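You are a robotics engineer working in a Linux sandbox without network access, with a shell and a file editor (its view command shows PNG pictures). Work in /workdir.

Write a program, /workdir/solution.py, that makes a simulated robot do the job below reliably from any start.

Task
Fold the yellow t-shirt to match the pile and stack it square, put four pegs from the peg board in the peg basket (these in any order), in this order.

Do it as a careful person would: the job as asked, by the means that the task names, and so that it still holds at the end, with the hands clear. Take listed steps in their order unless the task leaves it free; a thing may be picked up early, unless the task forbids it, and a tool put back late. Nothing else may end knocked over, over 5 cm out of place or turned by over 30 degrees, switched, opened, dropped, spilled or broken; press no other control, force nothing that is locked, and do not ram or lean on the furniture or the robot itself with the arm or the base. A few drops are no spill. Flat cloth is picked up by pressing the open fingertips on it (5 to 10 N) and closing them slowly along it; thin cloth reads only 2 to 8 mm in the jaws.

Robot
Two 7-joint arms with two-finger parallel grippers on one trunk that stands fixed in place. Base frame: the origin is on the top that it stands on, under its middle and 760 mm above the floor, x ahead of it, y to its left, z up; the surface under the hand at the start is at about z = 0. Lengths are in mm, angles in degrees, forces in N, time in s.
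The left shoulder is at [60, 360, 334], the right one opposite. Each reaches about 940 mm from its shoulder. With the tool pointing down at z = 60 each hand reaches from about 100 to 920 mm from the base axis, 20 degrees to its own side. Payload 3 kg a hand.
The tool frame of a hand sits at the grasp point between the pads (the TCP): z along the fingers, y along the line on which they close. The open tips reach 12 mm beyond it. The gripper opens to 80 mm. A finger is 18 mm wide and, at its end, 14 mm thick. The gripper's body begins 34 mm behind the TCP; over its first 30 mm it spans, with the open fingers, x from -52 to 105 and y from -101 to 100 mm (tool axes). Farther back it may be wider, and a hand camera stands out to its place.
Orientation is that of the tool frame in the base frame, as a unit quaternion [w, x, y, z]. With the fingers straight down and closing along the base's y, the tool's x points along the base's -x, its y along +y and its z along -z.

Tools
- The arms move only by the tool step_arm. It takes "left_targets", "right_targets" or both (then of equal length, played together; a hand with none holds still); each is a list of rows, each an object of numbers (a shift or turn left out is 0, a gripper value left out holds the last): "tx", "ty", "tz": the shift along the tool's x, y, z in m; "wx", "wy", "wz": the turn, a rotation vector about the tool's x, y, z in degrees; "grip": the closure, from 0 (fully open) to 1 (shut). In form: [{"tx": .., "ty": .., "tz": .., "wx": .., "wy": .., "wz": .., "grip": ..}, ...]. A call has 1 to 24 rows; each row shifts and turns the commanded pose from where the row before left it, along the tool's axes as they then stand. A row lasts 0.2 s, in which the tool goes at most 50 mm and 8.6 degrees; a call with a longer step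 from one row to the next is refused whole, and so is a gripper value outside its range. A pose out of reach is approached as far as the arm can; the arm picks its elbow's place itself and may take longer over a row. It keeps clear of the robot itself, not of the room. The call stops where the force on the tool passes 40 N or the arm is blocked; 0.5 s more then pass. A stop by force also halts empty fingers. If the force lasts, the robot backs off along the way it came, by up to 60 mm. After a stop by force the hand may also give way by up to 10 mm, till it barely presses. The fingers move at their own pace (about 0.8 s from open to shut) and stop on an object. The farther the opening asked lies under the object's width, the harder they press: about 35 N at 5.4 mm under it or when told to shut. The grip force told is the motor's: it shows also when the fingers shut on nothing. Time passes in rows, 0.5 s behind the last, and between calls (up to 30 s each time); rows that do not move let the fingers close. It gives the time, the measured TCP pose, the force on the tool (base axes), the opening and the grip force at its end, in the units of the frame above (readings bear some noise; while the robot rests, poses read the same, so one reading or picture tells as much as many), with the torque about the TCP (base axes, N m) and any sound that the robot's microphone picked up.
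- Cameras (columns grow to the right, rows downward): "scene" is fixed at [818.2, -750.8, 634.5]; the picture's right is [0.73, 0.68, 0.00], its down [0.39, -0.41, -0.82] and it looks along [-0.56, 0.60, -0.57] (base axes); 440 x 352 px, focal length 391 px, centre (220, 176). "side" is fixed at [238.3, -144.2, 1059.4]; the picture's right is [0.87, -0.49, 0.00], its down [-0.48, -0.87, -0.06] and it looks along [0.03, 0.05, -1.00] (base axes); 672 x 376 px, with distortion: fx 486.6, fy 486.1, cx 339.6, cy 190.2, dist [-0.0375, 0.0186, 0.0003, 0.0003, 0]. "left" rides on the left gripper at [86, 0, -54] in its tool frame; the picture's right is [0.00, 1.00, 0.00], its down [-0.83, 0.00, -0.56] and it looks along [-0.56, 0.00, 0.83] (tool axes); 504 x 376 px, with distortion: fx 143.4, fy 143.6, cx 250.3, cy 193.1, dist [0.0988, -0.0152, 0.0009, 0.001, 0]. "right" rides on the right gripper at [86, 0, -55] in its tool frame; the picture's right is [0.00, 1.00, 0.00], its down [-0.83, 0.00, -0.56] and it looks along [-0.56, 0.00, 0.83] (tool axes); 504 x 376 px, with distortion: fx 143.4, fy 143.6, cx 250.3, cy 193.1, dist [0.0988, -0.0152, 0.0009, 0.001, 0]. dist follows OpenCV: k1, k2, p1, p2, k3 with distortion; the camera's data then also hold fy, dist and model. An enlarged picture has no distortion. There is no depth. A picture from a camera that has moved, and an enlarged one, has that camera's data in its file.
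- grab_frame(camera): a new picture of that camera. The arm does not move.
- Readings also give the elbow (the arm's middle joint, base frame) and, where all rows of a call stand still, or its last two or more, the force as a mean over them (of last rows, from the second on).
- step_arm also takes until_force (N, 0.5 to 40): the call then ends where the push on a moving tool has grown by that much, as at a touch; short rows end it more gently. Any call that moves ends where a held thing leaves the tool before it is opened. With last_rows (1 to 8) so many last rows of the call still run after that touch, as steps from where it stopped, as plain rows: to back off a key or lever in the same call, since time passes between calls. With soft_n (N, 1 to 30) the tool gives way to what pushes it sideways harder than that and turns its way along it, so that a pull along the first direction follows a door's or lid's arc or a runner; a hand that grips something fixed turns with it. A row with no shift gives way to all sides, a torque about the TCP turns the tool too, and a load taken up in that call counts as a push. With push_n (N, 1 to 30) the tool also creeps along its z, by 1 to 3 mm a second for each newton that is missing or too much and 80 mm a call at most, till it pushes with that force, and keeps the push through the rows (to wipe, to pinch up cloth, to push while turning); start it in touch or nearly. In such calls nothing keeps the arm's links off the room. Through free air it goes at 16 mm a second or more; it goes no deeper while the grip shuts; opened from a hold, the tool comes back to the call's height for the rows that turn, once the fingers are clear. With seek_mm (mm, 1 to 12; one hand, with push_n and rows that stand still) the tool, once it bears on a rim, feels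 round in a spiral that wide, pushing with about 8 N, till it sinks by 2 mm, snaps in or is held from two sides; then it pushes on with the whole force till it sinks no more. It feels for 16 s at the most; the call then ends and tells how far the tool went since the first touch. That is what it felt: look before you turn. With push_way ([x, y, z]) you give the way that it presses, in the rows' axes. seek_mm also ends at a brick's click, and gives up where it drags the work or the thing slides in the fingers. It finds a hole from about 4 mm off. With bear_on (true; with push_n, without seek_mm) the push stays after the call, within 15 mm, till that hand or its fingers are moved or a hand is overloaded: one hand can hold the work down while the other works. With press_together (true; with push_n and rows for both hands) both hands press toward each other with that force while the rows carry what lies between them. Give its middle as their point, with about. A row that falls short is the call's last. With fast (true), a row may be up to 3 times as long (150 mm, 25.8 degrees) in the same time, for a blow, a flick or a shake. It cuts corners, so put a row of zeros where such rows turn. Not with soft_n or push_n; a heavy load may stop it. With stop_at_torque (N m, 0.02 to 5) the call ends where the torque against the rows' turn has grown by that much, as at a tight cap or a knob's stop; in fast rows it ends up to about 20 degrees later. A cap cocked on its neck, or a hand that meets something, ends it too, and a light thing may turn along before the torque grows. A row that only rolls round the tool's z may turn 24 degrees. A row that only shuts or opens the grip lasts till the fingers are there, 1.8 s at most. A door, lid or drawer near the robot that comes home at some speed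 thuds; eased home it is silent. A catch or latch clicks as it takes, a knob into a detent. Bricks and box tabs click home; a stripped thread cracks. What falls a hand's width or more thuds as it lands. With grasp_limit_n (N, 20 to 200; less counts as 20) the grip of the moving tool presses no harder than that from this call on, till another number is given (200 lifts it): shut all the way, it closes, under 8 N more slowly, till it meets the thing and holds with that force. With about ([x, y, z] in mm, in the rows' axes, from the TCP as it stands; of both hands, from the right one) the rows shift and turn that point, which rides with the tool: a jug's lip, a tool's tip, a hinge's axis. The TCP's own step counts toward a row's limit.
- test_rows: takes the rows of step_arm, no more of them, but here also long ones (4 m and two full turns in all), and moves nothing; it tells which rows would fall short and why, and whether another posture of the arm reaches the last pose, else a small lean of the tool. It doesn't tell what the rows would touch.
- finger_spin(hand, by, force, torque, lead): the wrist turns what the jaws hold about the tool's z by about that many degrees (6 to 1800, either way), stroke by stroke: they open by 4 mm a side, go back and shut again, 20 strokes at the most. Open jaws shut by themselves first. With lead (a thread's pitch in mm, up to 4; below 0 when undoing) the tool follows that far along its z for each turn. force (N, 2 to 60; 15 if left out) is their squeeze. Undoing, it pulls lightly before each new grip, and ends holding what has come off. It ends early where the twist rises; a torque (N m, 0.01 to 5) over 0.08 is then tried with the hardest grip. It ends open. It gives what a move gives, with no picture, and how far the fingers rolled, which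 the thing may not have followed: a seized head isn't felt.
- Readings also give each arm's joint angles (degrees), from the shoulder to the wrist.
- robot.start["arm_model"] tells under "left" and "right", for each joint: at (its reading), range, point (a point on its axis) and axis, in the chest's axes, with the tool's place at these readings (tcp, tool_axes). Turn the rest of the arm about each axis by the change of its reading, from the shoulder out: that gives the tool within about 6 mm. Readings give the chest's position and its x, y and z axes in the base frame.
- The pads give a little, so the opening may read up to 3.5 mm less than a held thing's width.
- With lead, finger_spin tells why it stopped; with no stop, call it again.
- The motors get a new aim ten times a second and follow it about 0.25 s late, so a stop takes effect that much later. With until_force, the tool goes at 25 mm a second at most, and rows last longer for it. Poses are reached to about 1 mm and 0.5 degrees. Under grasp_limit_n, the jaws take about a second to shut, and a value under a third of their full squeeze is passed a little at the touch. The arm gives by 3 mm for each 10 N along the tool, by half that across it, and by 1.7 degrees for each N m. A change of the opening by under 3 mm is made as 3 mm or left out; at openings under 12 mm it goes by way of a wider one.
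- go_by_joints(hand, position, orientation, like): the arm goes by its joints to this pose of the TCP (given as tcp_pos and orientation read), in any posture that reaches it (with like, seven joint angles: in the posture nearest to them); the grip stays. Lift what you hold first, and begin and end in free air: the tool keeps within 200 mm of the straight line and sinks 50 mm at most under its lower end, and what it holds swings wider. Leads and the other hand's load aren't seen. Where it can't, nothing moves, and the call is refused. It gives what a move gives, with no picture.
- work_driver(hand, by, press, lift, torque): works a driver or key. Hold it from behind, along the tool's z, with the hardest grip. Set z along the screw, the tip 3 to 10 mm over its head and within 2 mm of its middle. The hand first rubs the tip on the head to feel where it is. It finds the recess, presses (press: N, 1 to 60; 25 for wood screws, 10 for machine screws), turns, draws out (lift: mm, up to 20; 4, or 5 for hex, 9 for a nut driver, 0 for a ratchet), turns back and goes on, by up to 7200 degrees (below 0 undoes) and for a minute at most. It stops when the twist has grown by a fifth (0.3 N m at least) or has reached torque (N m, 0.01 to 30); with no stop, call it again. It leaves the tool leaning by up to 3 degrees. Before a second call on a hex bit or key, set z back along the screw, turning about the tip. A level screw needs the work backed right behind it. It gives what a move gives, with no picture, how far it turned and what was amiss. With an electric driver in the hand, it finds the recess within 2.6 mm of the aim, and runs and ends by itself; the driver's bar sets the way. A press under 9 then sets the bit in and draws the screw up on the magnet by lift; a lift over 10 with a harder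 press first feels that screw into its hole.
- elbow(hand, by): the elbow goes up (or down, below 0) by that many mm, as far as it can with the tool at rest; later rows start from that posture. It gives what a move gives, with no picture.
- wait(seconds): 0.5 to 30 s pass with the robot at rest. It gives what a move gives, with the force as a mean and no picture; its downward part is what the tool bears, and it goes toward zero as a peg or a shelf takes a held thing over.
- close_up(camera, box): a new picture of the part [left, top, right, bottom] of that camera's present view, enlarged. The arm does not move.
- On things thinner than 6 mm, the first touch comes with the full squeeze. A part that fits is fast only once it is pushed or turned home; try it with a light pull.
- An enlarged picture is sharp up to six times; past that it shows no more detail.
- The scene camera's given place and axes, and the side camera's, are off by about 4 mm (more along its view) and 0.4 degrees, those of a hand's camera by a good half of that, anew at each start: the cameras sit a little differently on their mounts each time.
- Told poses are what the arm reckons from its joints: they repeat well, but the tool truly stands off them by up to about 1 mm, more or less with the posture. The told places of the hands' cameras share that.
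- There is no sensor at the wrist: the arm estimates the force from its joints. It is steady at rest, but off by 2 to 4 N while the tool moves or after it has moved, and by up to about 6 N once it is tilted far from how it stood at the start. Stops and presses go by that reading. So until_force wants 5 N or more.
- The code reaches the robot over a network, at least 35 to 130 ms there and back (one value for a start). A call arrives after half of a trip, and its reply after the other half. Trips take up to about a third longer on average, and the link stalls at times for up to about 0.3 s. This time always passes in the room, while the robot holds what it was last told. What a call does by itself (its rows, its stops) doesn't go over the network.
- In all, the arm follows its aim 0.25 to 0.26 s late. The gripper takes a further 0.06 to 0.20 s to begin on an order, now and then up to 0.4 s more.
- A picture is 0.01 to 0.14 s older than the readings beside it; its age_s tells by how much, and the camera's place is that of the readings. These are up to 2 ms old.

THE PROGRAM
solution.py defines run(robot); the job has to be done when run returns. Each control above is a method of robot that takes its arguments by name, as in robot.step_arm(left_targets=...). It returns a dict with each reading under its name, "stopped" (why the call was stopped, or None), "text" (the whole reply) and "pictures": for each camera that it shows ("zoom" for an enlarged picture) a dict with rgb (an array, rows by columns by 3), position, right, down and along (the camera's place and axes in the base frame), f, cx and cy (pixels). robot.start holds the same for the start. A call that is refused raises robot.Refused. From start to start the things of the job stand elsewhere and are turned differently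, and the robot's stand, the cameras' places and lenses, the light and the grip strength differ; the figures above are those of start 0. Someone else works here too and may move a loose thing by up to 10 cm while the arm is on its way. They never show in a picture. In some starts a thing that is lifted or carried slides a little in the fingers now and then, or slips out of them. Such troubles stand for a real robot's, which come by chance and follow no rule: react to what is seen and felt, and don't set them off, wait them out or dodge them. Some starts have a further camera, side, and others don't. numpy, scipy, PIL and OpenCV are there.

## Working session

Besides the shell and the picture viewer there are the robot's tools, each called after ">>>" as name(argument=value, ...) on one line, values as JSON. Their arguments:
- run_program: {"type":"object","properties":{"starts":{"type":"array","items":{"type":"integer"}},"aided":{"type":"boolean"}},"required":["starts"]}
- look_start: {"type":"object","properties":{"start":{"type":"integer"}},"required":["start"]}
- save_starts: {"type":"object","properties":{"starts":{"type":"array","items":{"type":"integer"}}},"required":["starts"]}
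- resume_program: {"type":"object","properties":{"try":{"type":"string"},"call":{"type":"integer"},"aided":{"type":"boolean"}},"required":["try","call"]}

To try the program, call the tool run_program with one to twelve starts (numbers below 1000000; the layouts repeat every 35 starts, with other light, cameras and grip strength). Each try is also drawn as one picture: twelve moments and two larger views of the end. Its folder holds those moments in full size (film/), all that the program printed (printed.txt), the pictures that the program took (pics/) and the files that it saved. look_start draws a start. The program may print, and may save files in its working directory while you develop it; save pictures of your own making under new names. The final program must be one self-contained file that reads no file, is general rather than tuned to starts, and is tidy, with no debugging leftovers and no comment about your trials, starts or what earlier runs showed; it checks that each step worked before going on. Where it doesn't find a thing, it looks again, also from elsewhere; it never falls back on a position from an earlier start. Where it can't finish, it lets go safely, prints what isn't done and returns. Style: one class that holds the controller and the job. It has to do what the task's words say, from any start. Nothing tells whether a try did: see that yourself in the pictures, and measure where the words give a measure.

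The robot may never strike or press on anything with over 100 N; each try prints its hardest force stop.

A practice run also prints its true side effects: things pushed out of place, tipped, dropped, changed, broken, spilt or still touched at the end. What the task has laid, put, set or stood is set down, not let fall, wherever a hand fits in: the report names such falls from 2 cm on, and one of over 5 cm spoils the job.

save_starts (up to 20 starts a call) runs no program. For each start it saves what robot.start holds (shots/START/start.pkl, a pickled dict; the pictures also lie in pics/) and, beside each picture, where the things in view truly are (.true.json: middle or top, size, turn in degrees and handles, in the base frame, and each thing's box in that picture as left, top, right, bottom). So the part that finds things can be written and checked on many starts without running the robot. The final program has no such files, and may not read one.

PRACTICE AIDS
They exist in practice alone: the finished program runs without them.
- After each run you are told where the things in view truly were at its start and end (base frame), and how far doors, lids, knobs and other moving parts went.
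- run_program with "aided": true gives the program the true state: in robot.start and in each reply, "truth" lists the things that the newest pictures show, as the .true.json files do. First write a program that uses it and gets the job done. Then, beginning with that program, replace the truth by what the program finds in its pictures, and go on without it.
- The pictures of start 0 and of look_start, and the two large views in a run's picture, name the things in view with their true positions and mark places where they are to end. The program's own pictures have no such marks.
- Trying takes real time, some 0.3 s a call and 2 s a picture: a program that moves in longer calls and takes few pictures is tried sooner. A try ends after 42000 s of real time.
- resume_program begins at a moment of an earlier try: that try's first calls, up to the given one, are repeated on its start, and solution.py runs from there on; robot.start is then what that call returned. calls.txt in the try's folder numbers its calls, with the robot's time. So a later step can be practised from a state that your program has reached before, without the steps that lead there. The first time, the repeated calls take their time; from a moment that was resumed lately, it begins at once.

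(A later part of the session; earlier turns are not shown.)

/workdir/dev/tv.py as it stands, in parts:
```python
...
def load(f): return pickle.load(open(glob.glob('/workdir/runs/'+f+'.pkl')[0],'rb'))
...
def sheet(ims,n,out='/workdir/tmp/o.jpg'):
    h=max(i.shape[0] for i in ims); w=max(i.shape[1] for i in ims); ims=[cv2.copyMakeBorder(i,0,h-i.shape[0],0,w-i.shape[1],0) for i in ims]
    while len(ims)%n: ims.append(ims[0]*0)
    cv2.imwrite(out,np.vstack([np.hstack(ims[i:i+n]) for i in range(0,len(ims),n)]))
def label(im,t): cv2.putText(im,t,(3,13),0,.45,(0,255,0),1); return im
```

>>> run_program(starts=[0,1,2,3,8,15,16,18,19,24,25,27], aided=true)

```text
start 0: the program ran to its end; ended at 117 s after 59 calls; force stops 0; side effects: none; picture: runs/011_start0/film.png
truly, at the start (base frame, mm): yellow t-shirt middle [336.0, 53.0, 30.0], its own corners (two of the hem, then the upper outer ends) [[265.0, 45.0, 2.0], [320.0, 51.0, 1.0], [372.0, -49.0, 1.0], [276.0, 128.0, 1.0]], the middle of its top edge [423.0, 26.0, 4.0], 20% lying open; peg middle [274.0, -243.0, 18.0], turned 88.0 degrees; peg basket top [488.0, -311.0, 5.0], turned 89.0 degrees; peg middle [320.0, -246.0, 18.0], turned 83.0 degrees; peg middle [366.0, -249.0, 18.0], turned 90.0 degrees; peg middle [228.0, -240.0, 18.0], turned 81.0 degrees; peg basket middle [488.0, -311.0, 25.0], turned 89.0 degrees; peg board middle [297.0, -245.0, 5.0], turned 86.0 degrees
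truly, at the end (base frame, mm): yellow t-shirt middle [351.0, 390.0, 50.0], its own corners (two of the hem, then the upper outer ends) [[283.0, 496.0, 16.0], [289.0, 298.0, 35.0], [366.0, 303.0, 66.0], [372.0, 566.0, 1.0]], the middle of its top edge [238.0, 408.0, 59.0], 39% lying open; peg middle [274.0, -243.0, 18.0], turned 88.0 degrees; peg basket top [488.0, -311.0, 5.0], turned 89.0 degrees; peg middle [320.0, -246.0, 18.0], turned 83.0 degrees; peg middle [366.0, -249.0, 18.0], turned 90.0 degrees; peg middle [228.0, -240.0, 18.0], turned 81.0 degrees; peg basket middle [488.0, -311.0, 25.0], turned 89.0 degrees; peg board middle [297.0, -245.0, 5.0], turned 86.0 degrees
truly, parts that move: wooden tea box lid turns from 0 (shut) to 105 (open) degrees: -0 at the start, -0 to -0 on the way, -0 at the end

start 1: the program ran to its end; ended at 128 s after 60 calls; force stops 0; side effects: none; picture: runs/011_start1/film.png
truly, at the start (base frame, mm): yellow t-shirt middle [368.0, -72.0, 30.0], its own corners (two of the hem, then the upper outer ends) [[439.0, -65.0, 2.0], [384.0, -71.0, 1.0], [332.0, 29.0, 1.0], [428.0, -148.0, 1.0]], the middle of its top edge [281.0, -46.0, 4.0], 20% lying open; peg middle [328.0, -394.0, 18.0], turned 97.0 degrees; peg basket top [540.0, -424.0, 5.0], turned 80.0 degrees; peg middle [374.0, -390.0, 18.0], turned 92.0 degrees; peg middle [419.0, -386.0, 18.0], turned 99.0 degrees; peg middle [282.0, -398.0, 18.0], turned 90.0 degrees; peg board middle [351.0, -392.0, 5.0], turned 95.0 degrees; peg basket middle [540.0, -424.0, 25.0], turned 80.0 degrees
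truly, at the end (base frame, mm): yellow t-shirt middle [395.0, 297.0, 48.0], its own corners (two of the hem, then the upper outer ends) [[407.0, 209.0, 29.0], [293.0, 373.0, 33.0], [341.0, 469.0, 1.0], [421.0, 229.0, 60.0]], the middle of its top edge [272.0, 295.0, 46.0], 42% lying open; peg middle [328.0, -394.0, 18.0], turned 97.0 degrees; peg basket top [540.0, -424.0, 5.0], turned 80.0 degrees; peg middle [374.0, -390.0, 18.0], turned 92.0 degrees; peg middle [419.0, -386.0, 18.0], turned 99.0 degrees; peg middle [282.0, -398.0, 18.0], turned 90.0 degrees; peg board middle [351.0, -392.0, 5.0], turned 95.0 degrees; peg basket middle [540.0, -424.0, 25.0], turned 80.0 degrees
truly, parts that move: wooden tea box lid turns from 0 (shut) to 105 (open) degrees: -0 at the start, -0 to -0 on the way, -0 at the end

start 2: the program ran to its end; ended at 117 s after 59 calls; force stops 0; side effects: none; picture: runs/011_start2/film.png
truly, at the start (base frame, mm): yellow t-shirt middle [386.0, -47.0, 30.0], its own corners (two of the hem, then the upper outer ends) [[315.0, -55.0, 2.0], [370.0, -49.0, 1.0], [422.0, -149.0, 1.0], [326.0, 28.0, 1.0]], the middle of its top edge [473.0, -74.0, 4.0], 20% lying open; peg middle [248.0, -344.0, 16.0], turned -82.0 degrees; peg basket top [553.0, -372.0, 5.0], turned 89.0 degrees; peg middle [314.0, -383.0, 18.0], turned 56.0 degrees; peg middle [322.0, -506.0, 8.0], turned 147.0 degrees; peg middle [351.0, -410.0, 18.0], turned 51.0 degrees; peg board middle [332.0, -396.0, 5.0], turned 54.0 degrees; peg basket middle [553.0, -372.0, 25.0], turned 89.0 degrees
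truly, at the end (base frame, mm): yellow t-shirt middle [411.0, 308.0, 54.0], its own corners (two of the hem, then the upper outer ends) [[353.0, 426.0, 2.0], [372.0, 217.0, 31.0], [407.0, 272.0, 57.0], [443.0, 414.0, 34.0]], the middle of its top edge [283.0, 305.0, 53.0], 38% lying open; peg middle [248.0, -344.0, 16.0], turned -82.0 degrees; peg basket top [553.0, -372.0, 5.0], turned 89.0 degrees; peg middle [314.0, -383.0, 18.0], turned 56.0 degrees; peg middle [322.0, -506.0, 8.0], turned 147.0 degrees; peg middle [351.0, -410.0, 18.0], turned 51.0 degrees; peg board middle [332.0, -396.0, 5.0], turned 54.0 degrees; peg basket middle [553.0, -372.0, 25.0], turned 89.0 degrees
truly, parts that move: wooden tea box lid turns from 0 (shut) to 105 (open) degrees: -0 at the start, -0 to -0 on the way, -0 at the end

start 3: the program ran to its end; ended at 125 s after 61 calls; force stops 0; side effects: none; picture: runs/011_start3/film.png
truly, at the start (base frame, mm): yellow t-shirt middle [368.0, -72.0, 30.0], its own corners (two of the hem, then the upper outer ends) [[439.0, -65.0, 2.0], [384.0, -71.0, 1.0], [332.0, 29.0, 1.0], [428.0, -148.0, 1.0]], the middle of its top edge [281.0, -46.0, 4.0], 20% lying open; peg middle [359.0, -342.0, 18.0], turned 99.0 degrees; peg basket top [537.0, -384.0, 5.0], turned 81.0 degrees; peg middle [314.0, -352.0, 18.0], turned 104.0 degrees; peg middle [404.0, -333.0, 18.0], turned 106.0 degrees; peg middle [272.0, -408.0, 18.0], turned -99.0 degrees; peg basket middle [537.0, -384.0, 25.0], turned 81.0 degrees; peg board middle [337.0, -347.0, 5.0], turned 102.0 degrees
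truly, at the end (base frame, mm): yellow t-shirt middle [423.0, 328.0, 54.0], its own corners (two of the hem, then the upper outer ends) [[352.0, 252.0, 16.0], [367.0, 447.0, 16.0], [475.0, 427.0, 45.0], [413.0, 201.0, 2.0]], the middle of its top edge [315.0, 366.0, 53.0], 37% lying open; peg middle [359.0, -342.0, 18.0], turned 99.0 degrees; peg basket top [537.0, -384.0, 5.0], turned 81.0 degrees; peg middle [314.0, -352.0, 18.0], turned 104.0 degrees; peg middle [404.0, -333.0, 18.0], turned 106.0 degrees; peg middle [272.0, -408.0, 18.0], turned -99.0 degrees; peg board middle [337.0, -347.0, 5.0], turned 102.0 degrees; peg basket middle [537.0, -384.0, 25.0], turned 81.0 degrees
truly, parts that move: wooden tea box lid turns from 0 (shut) to 105 (open) degrees: -0 at the start, -0 to -0 on the way, -0 at the end

start 8: the program ran to its end; ended at 132 s after 61 calls; force stops 0; side effects: none; picture: runs/011_start8/film.png
truly, at the start (base frame, mm): yellow t-shirt middle [386.0, -47.0, 30.0], its own corners (two of the hem, then the upper outer ends) [[315.0, -55.0, 2.0], [370.0, -49.0, 1.0], [422.0, -149.0, 1.0], [326.0, 28.0, 1.0]], the middle of its top edge [473.0, -74.0, 4.0], 20% lying open; peg middle [316.0, -388.0, 18.0], turned 90.0 degrees; peg basket top [540.0, -375.0, 5.0], turned 100.0 degrees; peg middle [270.0, -386.0, 18.0], turned 83.0 degrees; peg middle [407.0, -391.0, 18.0], turned 92.0 degrees; peg middle [361.0, -389.0, 18.0], turned 85.0 degrees; peg board middle [338.0, -388.0, 5.0], turned 88.0 degrees; peg basket middle [540.0, -375.0, 25.0], turned 100.0 degrees
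truly, at the end (base frame, mm): yellow t-shirt middle [389.0, 313.0, 61.0], its own corners (two of the hem, then the upper outer ends) [[331.0, 429.0, 28.0], [337.0, 216.0, 3.0], [370.0, 312.0, 57.0], [439.0, 381.0, 67.0]], the middle of its top edge [260.0, 352.0, 36.0], 35% lying open; peg middle [316.0, -388.0, 18.0], turned 90.0 degrees; peg basket top [540.0, -375.0, 5.0], turned 100.0 degrees; peg middle [270.0, -386.0, 18.0], turned 83.0 degrees; peg middle [407.0, -391.0, 18.0], turned 92.0 degrees; peg middle [361.0, -389.0, 18.0], turned 85.0 degrees; peg board middle [338.0, -388.0, 5.0], turned 88.0 degrees; peg basket middle [540.0, -375.0, 25.0], turned 100.0 degrees
truly, parts that move: wooden tea box lid turns from 0 (shut) to 105 (open) degrees: -0 at the start, -0 to -0 on the way, -0 at the end

start 15: the program ran to its end; ended at 133 s after 62 calls; force stops 0; side effects: none; picture: runs/011_start15/film.png
truly, at the start (base frame, mm): yellow t-shirt middle [368.0, -22.0, 30.0], its own corners (two of the hem, then the upper outer ends) [[439.0, -15.0, 2.0], [384.0, -21.0, 1.0], [332.0, 79.0, 1.0], [428.0, -98.0, 1.0]], the middle of its top edge [281.0, 4.0, 4.0], 20% lying open; peg middle [381.0, -391.0, 18.0], turned 0.0 degrees; peg basket top [533.0, -360.0, 5.0], turned 89.0 degrees; peg middle [278.0, -372.0, 18.0], turned -99.0 degrees; peg middle [366.0, -325.0, 18.0], turned 87.0 degrees; peg middle [320.0, -324.0, 18.0], turned 92.0 degrees; peg basket middle [533.0, -360.0, 25.0], turned 89.0 degrees; peg board middle [343.0, -325.0, 5.0], turned 90.0 degrees
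truly, at the end (base frame, mm): yellow t-shirt middle [440.0, 323.0, 66.0], its own corners (two of the hem, then the upper outer ends) [[363.0, 242.0, 5.0], [413.0, 416.0, 53.0], [458.0, 380.0, 64.0], [405.0, 234.0, 56.0]], the middle of its top edge [348.0, 374.0, 53.0], 31% lying open; peg middle [381.0, -391.0, 18.0], turned 0.0 degrees; peg basket top [533.0, -360.0, 5.0], turned 89.0 degrees; peg middle [278.0, -372.0, 18.0], turned -99.0 degrees; peg middle [366.0, -325.0, 18.0], turned 87.0 degrees; peg middle [320.0, -324.0, 18.0], turned 92.0 degrees; peg board middle [343.0, -325.0, 5.0], turned 90.0 degrees; peg basket middle [533.0, -360.0, 25.0], turned 89.0 degrees
truly, parts that move: wooden tea box lid turns from 0 (shut) to 105 (open) degrees: -0 at the start, -0 to -0 on the way, -0 at the end

start 16: the program ran to its end; ended at 114 s after 60 calls; force stops 0; side effects: none; picture: runs/011_start16/film.png
truly, at the start (base frame, mm): yellow t-shirt middle [386.0, -47.0, 30.0], its own corners (two of the hem, then the upper outer ends) [[315.0, -55.0, 2.0], [370.0, -49.0, 1.0], [422.0, -149.0, 1.0], [326.0, 28.0, 1.0]], the middle of its top edge [473.0, -74.0, 4.0], 20% lying open; peg middle [249.0, -383.0, 18.0], turned -41.0 degrees; peg basket top [526.0, -424.0, 5.0], turned 81.0 degrees; peg middle [313.0, -368.0, 18.0], turned 97.0 degrees; peg middle [419.0, -392.0, 18.0], turned 79.0 degrees; peg middle [358.0, -364.0, 18.0], turned 92.0 degrees; peg basket middle [526.0, -424.0, 25.0], turned 81.0 degrees; peg board middle [335.0, -366.0, 5.0], turned 95.0 degrees
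truly, at the end (base frame, mm): yellow t-shirt middle [368.0, 262.0, 66.0], its own corners (two of the hem, then the upper outer ends) [[318.0, 378.0, 56.0], [316.0, 202.0, 53.0], [342.0, 152.0, 1.0], [455.0, 337.0, 94.0]], the middle of its top edge [266.0, 305.0, 57.0], 31% lying open; peg middle [249.0, -383.0, 18.0], turned -41.0 degrees; peg basket top [526.0, -424.0, 5.0], turned 81.0 degrees; peg middle [313.0, -368.0, 18.0], turned 97.0 degrees; peg middle [419.0, -392.0, 18.0], turned 79.0 degrees; peg middle [358.0, -364.0, 18.0], turned 92.0 degrees; peg board middle [335.0, -366.0, 5.0], turned 95.0 degrees; peg basket middle [526.0, -424.0, 25.0], turned 81.0 degrees
truly, parts that move: wooden tea box lid turns from 0 (shut) to 105 (open) degrees: -0 at the start, -0 to -0 on the way, -0 at the end

start 18: the program ran to its end; ended at 194 s after 81 calls; force stops 0; side effects: none; picture: runs/011_start18/film.png
truly, at the start (base frame, mm): yellow t-shirt middle [368.0, -72.0, 30.0], its own corners (two of the hem, then the upper outer ends) [[439.0, -65.0, 2.0], [384.0, -71.0, 1.0], [332.0, 29.0, 1.0], [428.0, -148.0, 1.0]], the middle of its top edge [281.0, -46.0, 4.0], 20% lying open; peg middle [318.0, -367.0, 18.0], turned 85.0 degrees; peg basket top [536.0, -387.0, 5.0], turned 89.0 degrees; peg middle [247.0, -355.0, 17.0], turned -119.0 degrees; peg middle [409.0, -377.0, 18.0], turned 87.0 degrees; peg middle [364.0, -372.0, 18.0], turned 80.0 degrees; peg basket middle [536.0, -387.0, 25.0], turned 89.0 degrees; peg board middle [341.0, -369.0, 5.0], turned 83.0 degrees
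truly, at the end (base frame, mm): yellow t-shirt middle [409.0, 330.0, 60.0], its own corners (two of the hem, then the upper outer ends) [[313.0, 260.0, 53.0], [392.0, 431.0, 16.0], [447.0, 368.0, 56.0], [387.0, 184.0, 1.0]], the middle of its top edge [304.0, 347.0, 59.0], 34% lying open; peg middle [318.0, -367.0, 18.0], turned 85.0 degrees; peg basket top [536.0, -387.0, 5.0], turned 89.0 degrees; peg middle [247.0, -355.0, 17.0], turned -119.0 degrees; peg middle [409.0, -377.0, 18.0], turned 87.0 degrees; peg middle [364.0, -372.0, 18.0], turned 80.0 degrees; peg board middle [341.0, -369.0, 5.0], turned 83.0 degrees; peg basket middle [536.0, -387.0, 25.0], turned 89.0 degrees
truly, parts that move: wooden tea box lid turns from 0 (shut) to 105 (open) degrees: -0 at the start, -0 to -0 on the way, -0 at the end

start 19: the program ran to its end; ended at 133 s after 61 calls; force stops 0; side effects: none; picture: runs/011_start19/film.png
truly, at the start (base frame, mm): yellow t-shirt middle [386.0, -47.0, 30.0], its own corners (two of the hem, then the upper outer ends) [[315.0, -55.0, 2.0], [370.0, -49.0, 1.0], [422.0, -149.0, 1.0], [326.0, 28.0, 1.0]], the middle of its top edge [473.0, -74.0, 4.0], 20% lying open; peg middle [356.0, -352.0, 18.0], turned 84.0 degrees; peg basket top [531.0, -368.0, 5.0], turned 89.0 degrees; peg middle [310.0, -349.0, 18.0], turned 89.0 degrees; peg middle [402.0, -355.0, 18.0], turned 91.0 degrees; peg middle [265.0, -347.0, 18.0], turned 82.0 degrees; peg board middle [333.0, -351.0, 5.0], turned 87.0 degrees; peg basket middle [531.0, -368.0, 25.0], turned 89.0 degrees
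truly, at the end (base frame, mm): yellow t-shirt middle [421.0, 267.0, 63.0], its own corners (two of the hem, then the upper outer ends) [[350.0, 385.0, 27.0], [336.0, 185.0, 13.0], [402.0, 237.0, 59.0], [495.0, 357.0, 60.0]], the middle of its top edge [362.0, 290.0, 65.0], 33% lying open; peg middle [356.0, -352.0, 18.0], turned 84.0 degrees; peg basket top [531.0, -368.0, 5.0], turned 89.0 degrees; peg middle [310.0, -349.0, 18.0], turned 89.0 degrees; peg middle [402.0, -355.0, 18.0], turned 91.0 degrees; peg middle [265.0, -347.0, 18.0], turned 82.0 degrees; peg board middle [333.0, -351.0, 5.0], turned 87.0 degrees; peg basket middle [531.0, -368.0, 25.0], turned 89.0 degrees
truly, parts that move: wooden tea box lid turns from 0 (shut) to 105 (open) degrees: -0 at the start, -0 to -0 on the way, -0 at the end

start 24: the program ran to its end; ended at 98 s after 41 calls; force stops 0; side effects: none; picture: runs/011_start24/film.png
truly, at the start (base frame, mm): yellow t-shirt middle [318.0, -22.0, 30.0], its own corners (two of the hem, then the upper outer ends) [[389.0, -15.0, 2.0], [334.0, -21.0, 1.0], [282.0, 79.0, 1.0], [378.0, -98.0, 1.0]], the middle of its top edge [231.0, 4.0, 4.0], 20% lying open; peg middle [218.0, -322.0, 18.0], turned -72.0 degrees; peg basket top [489.0, -353.0, 5.0], turned 83.0 degrees; peg middle [370.0, -338.0, 18.0], turned 98.0 degrees; peg middle [278.0, -344.0, 18.0], turned 96.0 degrees; peg middle [324.0, -341.0, 18.0], turned 91.0 degrees; peg basket middle [489.0, -353.0, 25.0], turned 83.0 degrees; peg board middle [301.0, -343.0, 5.0], turned 94.0 degrees
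truly, at the end (base frame, mm): yellow t-shirt middle [483.0, -9.0, 8.0], its own corners (two of the hem, then the upper outer ends) [[586.0, -244.0, 10.0], [399.0, -126.0, 2.0], [378.0, 198.0, 6.0], [382.0, -38.0, 19.0]], the middle of its top edge [518.0, 158.0, 25.0], 54% lying open; peg middle [218.0, -322.0, 18.0], turned -72.0 degrees; peg basket top [489.0, -353.0, 5.0], turned 83.0 degrees; peg middle [370.0, -338.0, 18.0], turned 98.0 degrees; peg middle [278.0, -344.0, 18.0], turned 96.0 degrees; peg middle [324.0, -341.0, 18.0], turned 91.0 degrees; peg basket middle [489.0, -353.0, 25.0], turned 83.0 degrees; peg board middle [301.0, -343.0, 5.0], turned 94.0 degrees

start 25: the program ran to its end; ended at 126 s after 62 calls; force stops 0; side effects: none; picture: runs/011_start25/film.png
truly, at the start (base frame, mm): yellow t-shirt middle [368.0, -72.0, 30.0], its own corners (two of the hem, then the upper outer ends) [[439.0, -65.0, 2.0], [384.0, -71.0, 1.0], [332.0, 29.0, 1.0], [428.0, -148.0, 1.0]], the middle of its top edge [281.0, -46.0, 4.0], 20% lying open; peg middle [244.0, -369.0, 18.0], turned 145.0 degrees; peg basket top [538.0, -414.0, 5.0], turned 102.0 degrees; peg middle [402.0, -351.0, 18.0], turned 99.0 degrees; peg middle [356.0, -354.0, 18.0], turned 92.0 degrees; peg middle [311.0, -358.0, 18.0], turned 97.0 degrees; peg basket middle [538.0, -414.0, 25.0], turned 102.0 degrees; peg board middle [334.0, -356.0, 5.0], turned 95.0 degrees; folded blue t-shirt middle [390.0, 309.0, 41.0], turned 96.0 degrees
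truly, at the end (base frame, mm): yellow t-shirt middle [386.0, 303.0, 58.0], its own corners (two of the hem, then the upper outer ends) [[350.0, 213.0, 14.0], [316.0, 396.0, 34.0], [404.0, 317.0, 57.0], [412.0, 203.0, 36.0]], the middle of its top edge [271.0, 320.0, 44.0], 36% lying open; peg middle [244.0, -369.0, 18.0], turned 145.0 degrees; peg basket top [538.0, -414.0, 5.0], turned 102.0 degrees; peg middle [402.0, -351.0, 18.0], turned 99.0 degrees; peg middle [356.0, -354.0, 18.0], turned 92.0 degrees; peg middle [311.0, -358.0, 18.0], turned 97.0 degrees; peg board middle [334.0, -356.0, 5.0], turned 95.0 degrees; peg basket middle [538.0, -414.0, 25.0], turned 102.0 degrees
truly, parts that move: wooden tea box lid turns from 0 (shut) to 105 (open) degrees: -0 at the start, -0 to -0 on the way, -0 at the end

start 27: the program ran to its end; ended at 115 s after 59 calls; force stops 0; side effects: none; picture: runs/011_start27/film.png
truly, at the start (base frame, mm): yellow t-shirt middle [386.0, -47.0, 30.0], its own corners (two of the hem, then the upper outer ends) [[315.0, -55.0, 2.0], [370.0, -49.0, 1.0], [422.0, -149.0, 1.0], [326.0, 28.0, 1.0]], the middle of its top edge [473.0, -74.0, 4.0], 20% lying open; peg middle [248.0, -374.0, 16.0], turned -117.0 degrees; peg basket top [541.0, -413.0, 5.0], turned 95.0 degrees; peg middle [415.0, -384.0, 18.0], turned 99.0 degrees; peg middle [323.0, -391.0, 18.0], turned 97.0 degrees; peg middle [369.0, -387.0, 18.0], turned 92.0 degrees; peg basket middle [541.0, -413.0, 25.0], turned 95.0 degrees; peg board middle [346.0, -389.0, 5.0], turned 95.0 degrees; folded blue t-shirt middle [387.0, 281.0, 41.0], turned 83.0 degrees; folded white t-shirt middle [386.0, 292.0, 20.0], turned 81.0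 degrees; linen board middle [387.0, 283.0, 5.0], turned 82.0 degrees
truly, at the end (base frame, mm): yellow t-shirt middle [385.0, 265.0, 56.0], its own corners (two of the hem, then the upper outer ends) [[347.0, 346.0, 53.0], [342.0, 195.0, 24.0], [334.0, 160.0, 1.0], [493.0, 361.0, 72.0]], the middle of its top edge [273.0, 318.0, 56.0], 36% lying open; peg middle [248.0, -374.0, 16.0], turned -117.0 degrees; peg basket top [541.0, -413.0, 5.0], turned 95.0 degrees; peg middle [415.0, -384.0, 18.0], turned 99.0 degrees; peg middle [323.0, -391.0, 18.0], turned 97.0 degrees; peg middle [369.0, -387.0, 18.0], turned 92.0 degrees; peg board middle [346.0, -389.0, 5.0], turned 95.0 degrees; peg basket middle [541.0, -413.0, 25.0], turned 95.0 degrees
truly, parts that move: wooden tea box lid turns from 0 (shut) to 105 (open) degrees: -0 at the start, -0 to -0 on the way, -0 at the end
```

```bash
cd /workdir; python3 - <<'E'
import glob,os,cv2,numpy as np,sys
sys.path.insert(0,'dev'); from tv import *
ims=[]
for s in (0,1,2,3,8,15,16,18,19,25,27):
    f=sorted(glob.glob(f'runs/011_start{s}/*_side.pkl'))
    fs=sorted(glob.glob(f'runs/011_start{s}/*_side.pkl')); d=pickle.load(open(fs[-1],'rb')); t=tr(d,'yellow')
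    im,px=top(d,np.array(t['centre']),0,460,300,12,.62)
    for p,c in zip(t['own_corners'],[(0,0,255)]*2+[(0,255,0)]*2): cv2.circle(im,px(p),2,c,-1)
    for p in d['marks']: cv2.drawMarker(im,px(p),(255,0,0),0,8,1)
    a=label(im,f'{s}')
    f=sorted(glob.glob(f'runs/011_start{s}/*_hang.jpg'))[-1]; b=cv2.imread(f); k=186/b.shape[0]; b=cv2.resize(b,None,fx=k,fy=k,interpolation=cv2.INTER_AREA); w=b.shape[1]; b=b[:186,max(0,w//2-75):w//2+75]
    f=sorted(glob.glob(f'runs/011_start{s}/*_stack.pkl'))[0]; d=pickle.load(open(f,'rb')); t=tr(d,'yellow')
    c,px=top(d,np.array(t['centre']),0,320,300,60,.62)
    ims.append(np.hstack([a[:186],b,c[:186]]))
sheet(ims,3)
E
for s in 0 1 2 3 8 15 16 18 19 24 25 27; do echo -n "$s: "; grep -E "MISSED|WEAK|stop|TROUBLE|strip|Error" runs/011_start$s/log.txt | grep -v truth | cut -c5-70 | tr '\n' ';'; echo; done
```

```text
0: strip [365.6, 16.3] 9.5 410.6 190.7;
1: strip [414.5, -45.0] -4.8 403.1 186.7;
2: WEAK;strip [415.2, -39.2] -1.9 407.5 197.8;
3: WEAK;WEAK;strip [408.9, -15.5] -1.6 415.5 181.9;
8: WEAK;strip [404.3, -43.8] 0.6 412.7 153.4;WEAK;
15: WEAK;WEAK;strip [419.6, -40.2] -3.9 406.1 202.7;WEAK;
16: WEAK;strip [413.6, -57.7] -1.9 413.7 176.7;
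18: WEAK;WEAK;WEAK;WEAK;strip [387.6, -28.6] -14.8 383.4 193.8;
19: WEAK;WEAK;WEAK;strip [412.0, -59.2] -3.3 409.5 180.1;
24: WEAK;WEAK;
25: WEAK;WEAK;strip [407.8, -29.7] -1.5 407.9 173.4;
27: strip [413.9, -56.3] -2.6 409.6 187.0;
```

View /workdir/tmp/o.jpg

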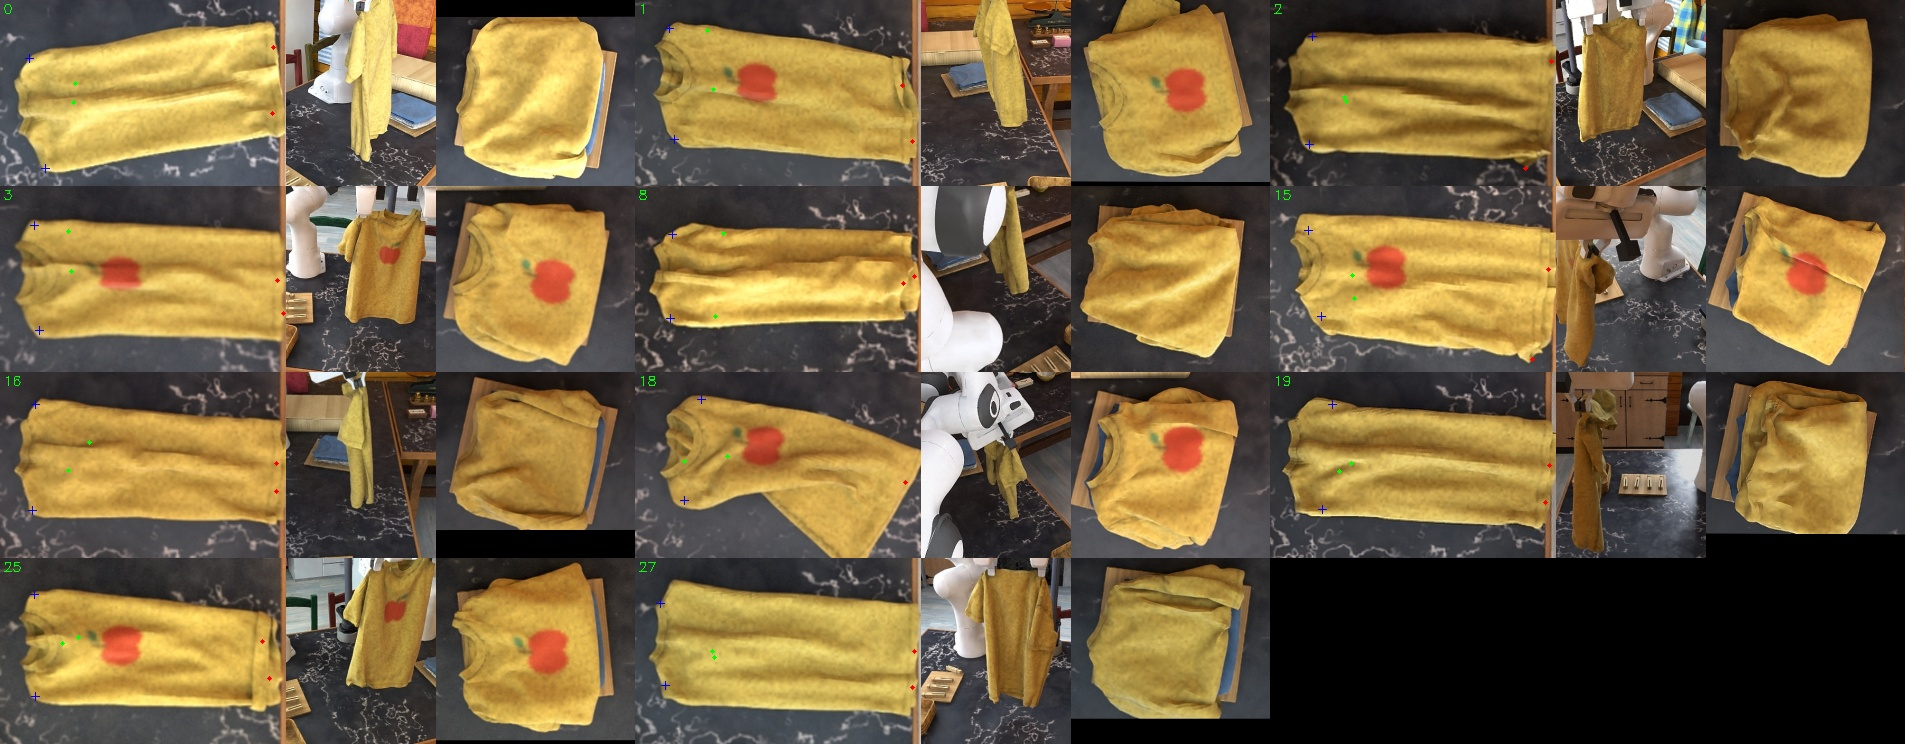

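```bash
cd /workdir; ls; ls dev runs; wc -l dev/*.py; cat dev/core.py
```

```text
dev
mo.py
mo2.py
mont.py
pics
runs
shots
solution.py
start0
tmp
dev:
core.py
core_old.py
dbg.py
e1.py
e2.py
e3.py
e4.py
e5.py
e6.py
e7.py
e8.py
fake.py
key.py
kin.py
lib0.py
tv.py
view.py

runs:
002_start1
004_start0
005_start0
005_start1
005_start4
005_start6
006_start0
006_start1
006_start10
006_start15
006_start19
006_start2
006_start20
006_start23
006_start28
006_start30
006_start4
006_start9
007_start0
007_start1
007_start10
007_start2
007_start21
007_start24
007_start26
007_start31
007_start4
007_start9
008_start0
008_start1
008_start10
008_start2
008_start21
008_start24
008_start26
008_start3
008_start31
008_start4
008_start6
008_start9
009_start0
009_start1
009_start15
009_start16
009_start18
009_start19
009_start2
009_start24
009_start25
009_start27
009_start3
009_start8
010_start0
010_start15
010_start16
010_start2
010_start21
010_start23
010_start24
010_start26
010_start30
010_start31
010_start4
010_start9
011_start0
011_start1
011_start15
011_start16
011_start18
011_start19
011_start2
011_start24
011_start25
011_start27
011_start3
011_start8
   262 dev/core.py
   190 dev/core_old.py
    37 dev/dbg.py
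    17 dev/e1.py
    26 dev/e2.py
    19 dev/e3.py
    79 dev/e4.py
   207 dev/e5.py
   253 dev/e6.py
   284 dev/e7.py
   230 dev/e8.py
    58 dev/fake.py
     1 dev/key.py
    36 dev/kin.py
    64 dev/lib0.py
    15 dev/tv.py
    14 dev/view.py
  1792 total
import numpy as np
import cv2
from scipy import ndimage as ndi
from scipy.spatial.transform import Rotation as Rot

HANDS = ('left', 'right')
SIDE = {'left': 1.0, 'right': -1.0}
OTHER = {'left': 'right', 'right': 'left'}
SHOULDER = {'left': np.array([60.0, 360.0]), 'right': np.array([60.0, -360.0])}
CELL = 2.0
ORIGIN = np.array([-40.0, -600.0])
GRID = np.dstack(np.meshgrid(ORIGIN[0] + CELL * np.arange(400), ORIGIN[1] + CELL * np.arange(600)))
norm = np.linalg.norm


def unit(v):
    v = np.asarray(v, float)
    return v / max(norm(v), 1e-9)


def heading(deg):
    return np.array([np.cos(np.radians(deg)), np.sin(np.radians(deg))])


def angle(v):
    return float(np.degrees(np.arctan2(v[1], v[0])))


def wrap(deg, near=0.0, period=360):
    return near + (deg - near + period / 2) % period - period / 2


def at(xy, z):
    return np.array([xy[0], xy[1], z], float)


def disc(mm):
    n = 2 * int(round(mm / CELL)) + 1
    return cv2.getStructuringElement(cv2.MORPH_ELLIPSE, (n, n))


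def grow(mask, mm):
    op = cv2.dilate if mm > 0 else cv2.erode
    return op(mask.astype(np.uint8), disc(abs(mm))) > 0


def parts(mask, least=0.0):
    labels, n = ndi.label(mask)
    sizes = np.bincount(labels.ravel(), minlength=n + 1)[1:] * CELL ** 2
    return [labels == i + 1 for i in np.argsort(-sizes) if sizes[i] >= least]


def sample(plan, points):
    cells = (np.asarray(points, float) - ORIGIN) / CELL
    return ndi.map_coordinates(plan.astype(np.float32), [np.atleast_1d(cells[..., 1]), np.atleast_1d(cells[..., 0])],
                               order=1).reshape(cells.shape[:-1])


def outline(mask):
    rings = cv2.findContours(mask.astype(np.uint8), cv2.RETR_EXTERNAL, cv2.CHAIN_APPROX_NONE)[0]
    return max(rings, key=len)[:, 0] * CELL + ORIGIN


def corners(mask, radius=30):
    """Convex corners of a shape: (tip, unit vector inward, share of a disc round the tip that is filled)."""
    ring, kernel = outline(mask), disc(radius).astype(np.float32)
    filled = sample(cv2.filter2D(mask.astype(np.float32), -1, kernel / kernel.sum()), ring)
    found, points = [], GRID[mask]
    for i in np.argsort(filled):
        if filled[i] < 0.43 and filled[i] <= filled[norm(ring - ring[i], axis=1) < radius].min():
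            if all(norm(ring[i] - c[0]) > radius for c in found):
                near = points[norm(points - ring[i], axis=1) < 1.3 * radius]
                found.append((ring[i], unit(near.mean(0) - ring[i]), filled[i]))
    return found


def rectangle(mask, near, span=25):
    """Middle, direction, length and width of the rectangle that a shape's sides follow."""
    points, ring, best = GRID[mask], outline(mask), None
    for a in near + np.arange(-span, span + 0.1, 0.5):
        axes = np.array([heading(a), heading(a + 90)])
        low, high = np.percentile(points @ axes.T, [5, 95], axis=0)
        middle, half = (low + high) / 2, (high - low) / 1.8
        miss = np.minimum(abs((abs(ring @ axes.T - middle) - half).max(1)), 10).mean()
        if best is None or miss < best[0]:
            best = miss, middle @ axes, a, 2 * half[0], 2 * half[1]
    return best[1:]


def project(pic, points):
    d = np.asarray(points, float) - pic['position']
    depth = d @ pic['along']
    depth = np.where(depth > 1.0, depth, np.nan)
    x, y = d @ pic['right'] / depth, d @ pic['down'] / depth
    if pic.get('dist') is not None:
        k1, k2, p1, p2, k3 = pic['dist']
        r = x * x + y * y
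        k = np.where(r < 4.5, 1 + r * (k1 + r * (k2 + r * k3)), np.nan)
        x, y = x * k + 2 * p1 * x * y + p2 * (r + 2 * x * x), y * k + p1 * (r + 2 * y * y) + 2 * p2 * x * y
    return np.stack([pic['cx'] + pic['f'] * x, pic['cy'] + pic.get('fy', pic['f']) * y], -1)


def flatten(pic, z, grid=GRID):
    uv = project(pic, np.dstack([grid, np.full(grid.shape[:2], float(z))]))
    uv = np.nan_to_num(uv, nan=-9.0).astype(np.float32) - 0.5
    h, w = pic['rgb'].shape[:2]
    seen = (uv[..., 0] >= 0) & (uv[..., 0] <= w - 1) & (uv[..., 1] >= 0) & (uv[..., 1] <= h - 1)
    return cv2.remap(pic['rgb'], uv[..., 0], uv[..., 1], cv2.INTER_LINEAR).astype(np.float32), seen


class Trouble(Exception):
    pass


def attitude(yaw, lean):
    """Tool axes for fingers that point down, turned by yaw and leaning toward the level vector lean (degrees)."""
    turn = Rot.from_rotvec([lean[1], -lean[0], 0], degrees=True) * Rot.from_euler('z', yaw, degrees=True)
    return turn.as_matrix() @ np.diag([-1.0, 1.0, -1.0])


def reachable(hand, pos, lean=(0, 0), way=None):
    """The lean nearest to the given one that keeps the wrist neither too near to its shoulder nor too far."""
    out = np.asarray(pos, float) - at(SHOULDER[hand], 334)
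    way = unit(out[:2]) if way is None else way
    best = None
    for k in sorted(range(-40, 41), key=abs):
        tried = np.asarray(lean, float) + k * way
        fingers = attitude(0, tried)[:, 2]
        flange = out - 207 * fingers
        level = at(flange, 0)
        span = norm(flange - 88 * unit(level - fingers * (level @ fingers)))
        miss = max(222 - span, span - 690, 0)
        if miss == 0:
            return tried
        if best is None or miss < best[0]:
            best = miss, tried
    return best[1]


class Base:
    def __init__(self, robot):
        self.robot = robot
        self.pose, self.yaw, self.lean = {}, {}, {}
        self.read(robot.start)

    def note(self, *a): pass
    def keep(self, *a, **k): pass

    def read(self, reply):
        self.reading = reply
        for h in HANDS:
            w, x, y, z = reply[h + '_orientation']
            R = Rot.from_quat([x, y, z, w]).as_matrix()
            self.pose[h] = (np.array(reply[h + '_tcp_pos'], float), R)
            self.lean[h] = unit(R[:2, 2]) * np.degrees(np.arccos(np.clip(-R[2, 2], -1, 1)))
            level = R[:, 1] @ attitude(0, self.lean[h])
            self.yaw[h] = wrap(angle([level[1], level[0]]), -SIDE[h] * 90)

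    def tcp(self, hand):
        return self.pose[hand][0]

    def go(self, *legs, **options):
        """Each leg: {hand: dict(pos, yaw, lean, grip), 'speed': mm/s, 'rows': least}."""
        hands = [h for h in HANDS if any(h in leg for leg in legs)]
        tracks = {h: [] for h in hands}
        now = {h: np.r_[self.tcp(h), self.yaw[h], self.lean[h]] for h in hands}
        for leg in legs:
            goals, n = dict(now), leg.get('rows', 1)
            for h in hands:
                goal = leg.get(h, {})
                if 'pos' in goal:
                    goals[h] = np.r_[goal['pos'], goal.get('yaw', now[h][3]), reachable(h, goal['pos'], goal.get('lean', (0, 0)))]
                step = goals[h] - now[h]
                n = max(n, norm(step[:3]) / (0.2 * leg.get('speed', 450)), norm(step[3:]) / 17)
            n = int(np.ceil(n))
            for h in hands:
                for k in range(1, n + 1):
                    row = now[h] + (goals[h] - now[h]) * k / n
                    lean = reachable(h, row[:3], row[4:]) if norm(goals[h] - now[h]) > 0 else row[4:]
                    tracks[h].append((row[:3], attitude(row[3], lean), leg.get(h, {}).get('grip')))
            now = goals
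        self.play(tracks, **options)

    def play(self, tracks, **options):
        total = len(next(iter(tracks.values())))
        for first in range(0, total, 24):
            args, goals = dict(options), {}
            for h, track in tracks.items():
                p, R = self.pose[h]
                rows = args[h + '_targets'] = []
                for q, Q, grip in track[first:first + 24]:
                    shift = R.T @ (q - p) / 1000
                    turn = Rot.from_matrix(R.T @ Q).as_rotvec(degrees=True)
                    if norm(shift) > 0.049 or norm(turn) > 8.4:
                        args['fast'] = True
                    rows.append(dict(zip(('tx', 'ty', 'tz', 'wx', 'wy', 'wz'), np.round(np.r_[shift, turn], 7).tolist())))
                    if grip is not None:
                        rows[-1]['grip'] = float(grip)
                    p, R = q, Q
                goals[h] = p
            self.read(self.robot.step_arm(**args))
            self.note('step', {k: v for k, v in args.items() if 'targets' not in k}, len(rows), goals)
            stopped = self.reading['stopped']
            if stopped and 'until_force' in options and 'as was asked' in stopped:
                return
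            if stopped:
                raise Trouble(stopped)
            if 'push_n' not in options and any(norm(self.tcp(h) - goals[h]) > 15 for h in tracks):
                raise Trouble('an arm fell short of its goal')

    def repose(self, hand, pos, yaw, lean=(0, 0), **_):
        """Go to a pose by the joints, ending with the elbow upright."""
        bearing = angle(np.asarray(pos[:2]) - SHOULDER[hand])
        like = [-SIDE[hand] * bearing, 15, 0, 125, 0, 50, SIDE[hand] * (yaw - bearing)]
        x, y, z, w = Rot.from_matrix(attitude(yaw, reachable(hand, pos, lean))).as_quat()
        try:
            self.read(self.robot.go_by_joints(hand=hand, position=[float(v) for v in pos],
                                              orientation=[float(v) for v in (w, x, y, z)], like=[float(v) for v in like]))
            self.note('step', 'joints', hand, {hand: pos})
        except self.robot.Refused as why:
            self.note('refused', hand, str(why))
        return norm(self.tcp(hand) - pos) < 15

    def travel(self, *legs):
        """Move empty hands through free air, and mend an arm's posture if it has twisted."""
        goals = {h: legs[-1][h] for h in HANDS if h in legs[-1]}
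        try:
            self.go(*legs)
        except Trouble:
            if self.reading['stopped']:
                raise
        for _ in range(2):
            for h, goal in goals.items():
                joints = self.reading[h + '_joint angles']
                if norm(self.tcp(h) - goal['pos']) > 15 or abs(joints[2]) > 75 or abs(joints[4]) > 75:
                    self.repose(h, **goal)
            if all(norm(self.tcp(h) - goal['pos']) <= 15 for h, goal in goals.items()):
                return
        raise Trouble('a hand cannot get to its place')

    def photo(self, hand, points):
        p, R = self.pose[hand]
        lens = self.robot.start['pictures'][hand]
        cam = dict(lens, position=p + R @ [86, 0, -54.5], right=R @ [0, 1, 0], down=R @ [-0.827, 0, -0.562], along=R @ [-0.562, 0, 0.827])
        uv = project(cam, points)
        low = np.clip(np.nanmin(uv, 0), 2, [440, 260])
        high = np.clip(np.nanmax(uv, 0), low + 40, [502, 330])
        reply = self.robot.close_up(camera=hand, box=[int(v) for v in (*low, *high)])
        self.truth = reply.get('truth')
        return reply['pictures']['zoom']

    @staticmethod
    def tones(image, seen):
        bright = image.max(2)
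        dark = seen & (bright < np.percentile(bright[seen], 25))
        table = np.median(image[dark], 0) + 8
        cast = (table / table.mean()) ** 0.7
        r, g, b = np.moveaxis(cv2.GaussianBlur(image, (0, 0), 0.6) / cast, 2, 0)
        level = table.mean() - 8
        warm = seen & (r - b > 0.36 * r) & (r - b > 0.45 * level + 8)
        blue = seen & (b - r > 0.22 * b) & (b > 1.3 * level + 10)
        return warm, blue, (g - b) / np.maximum(r - b, 1)
```

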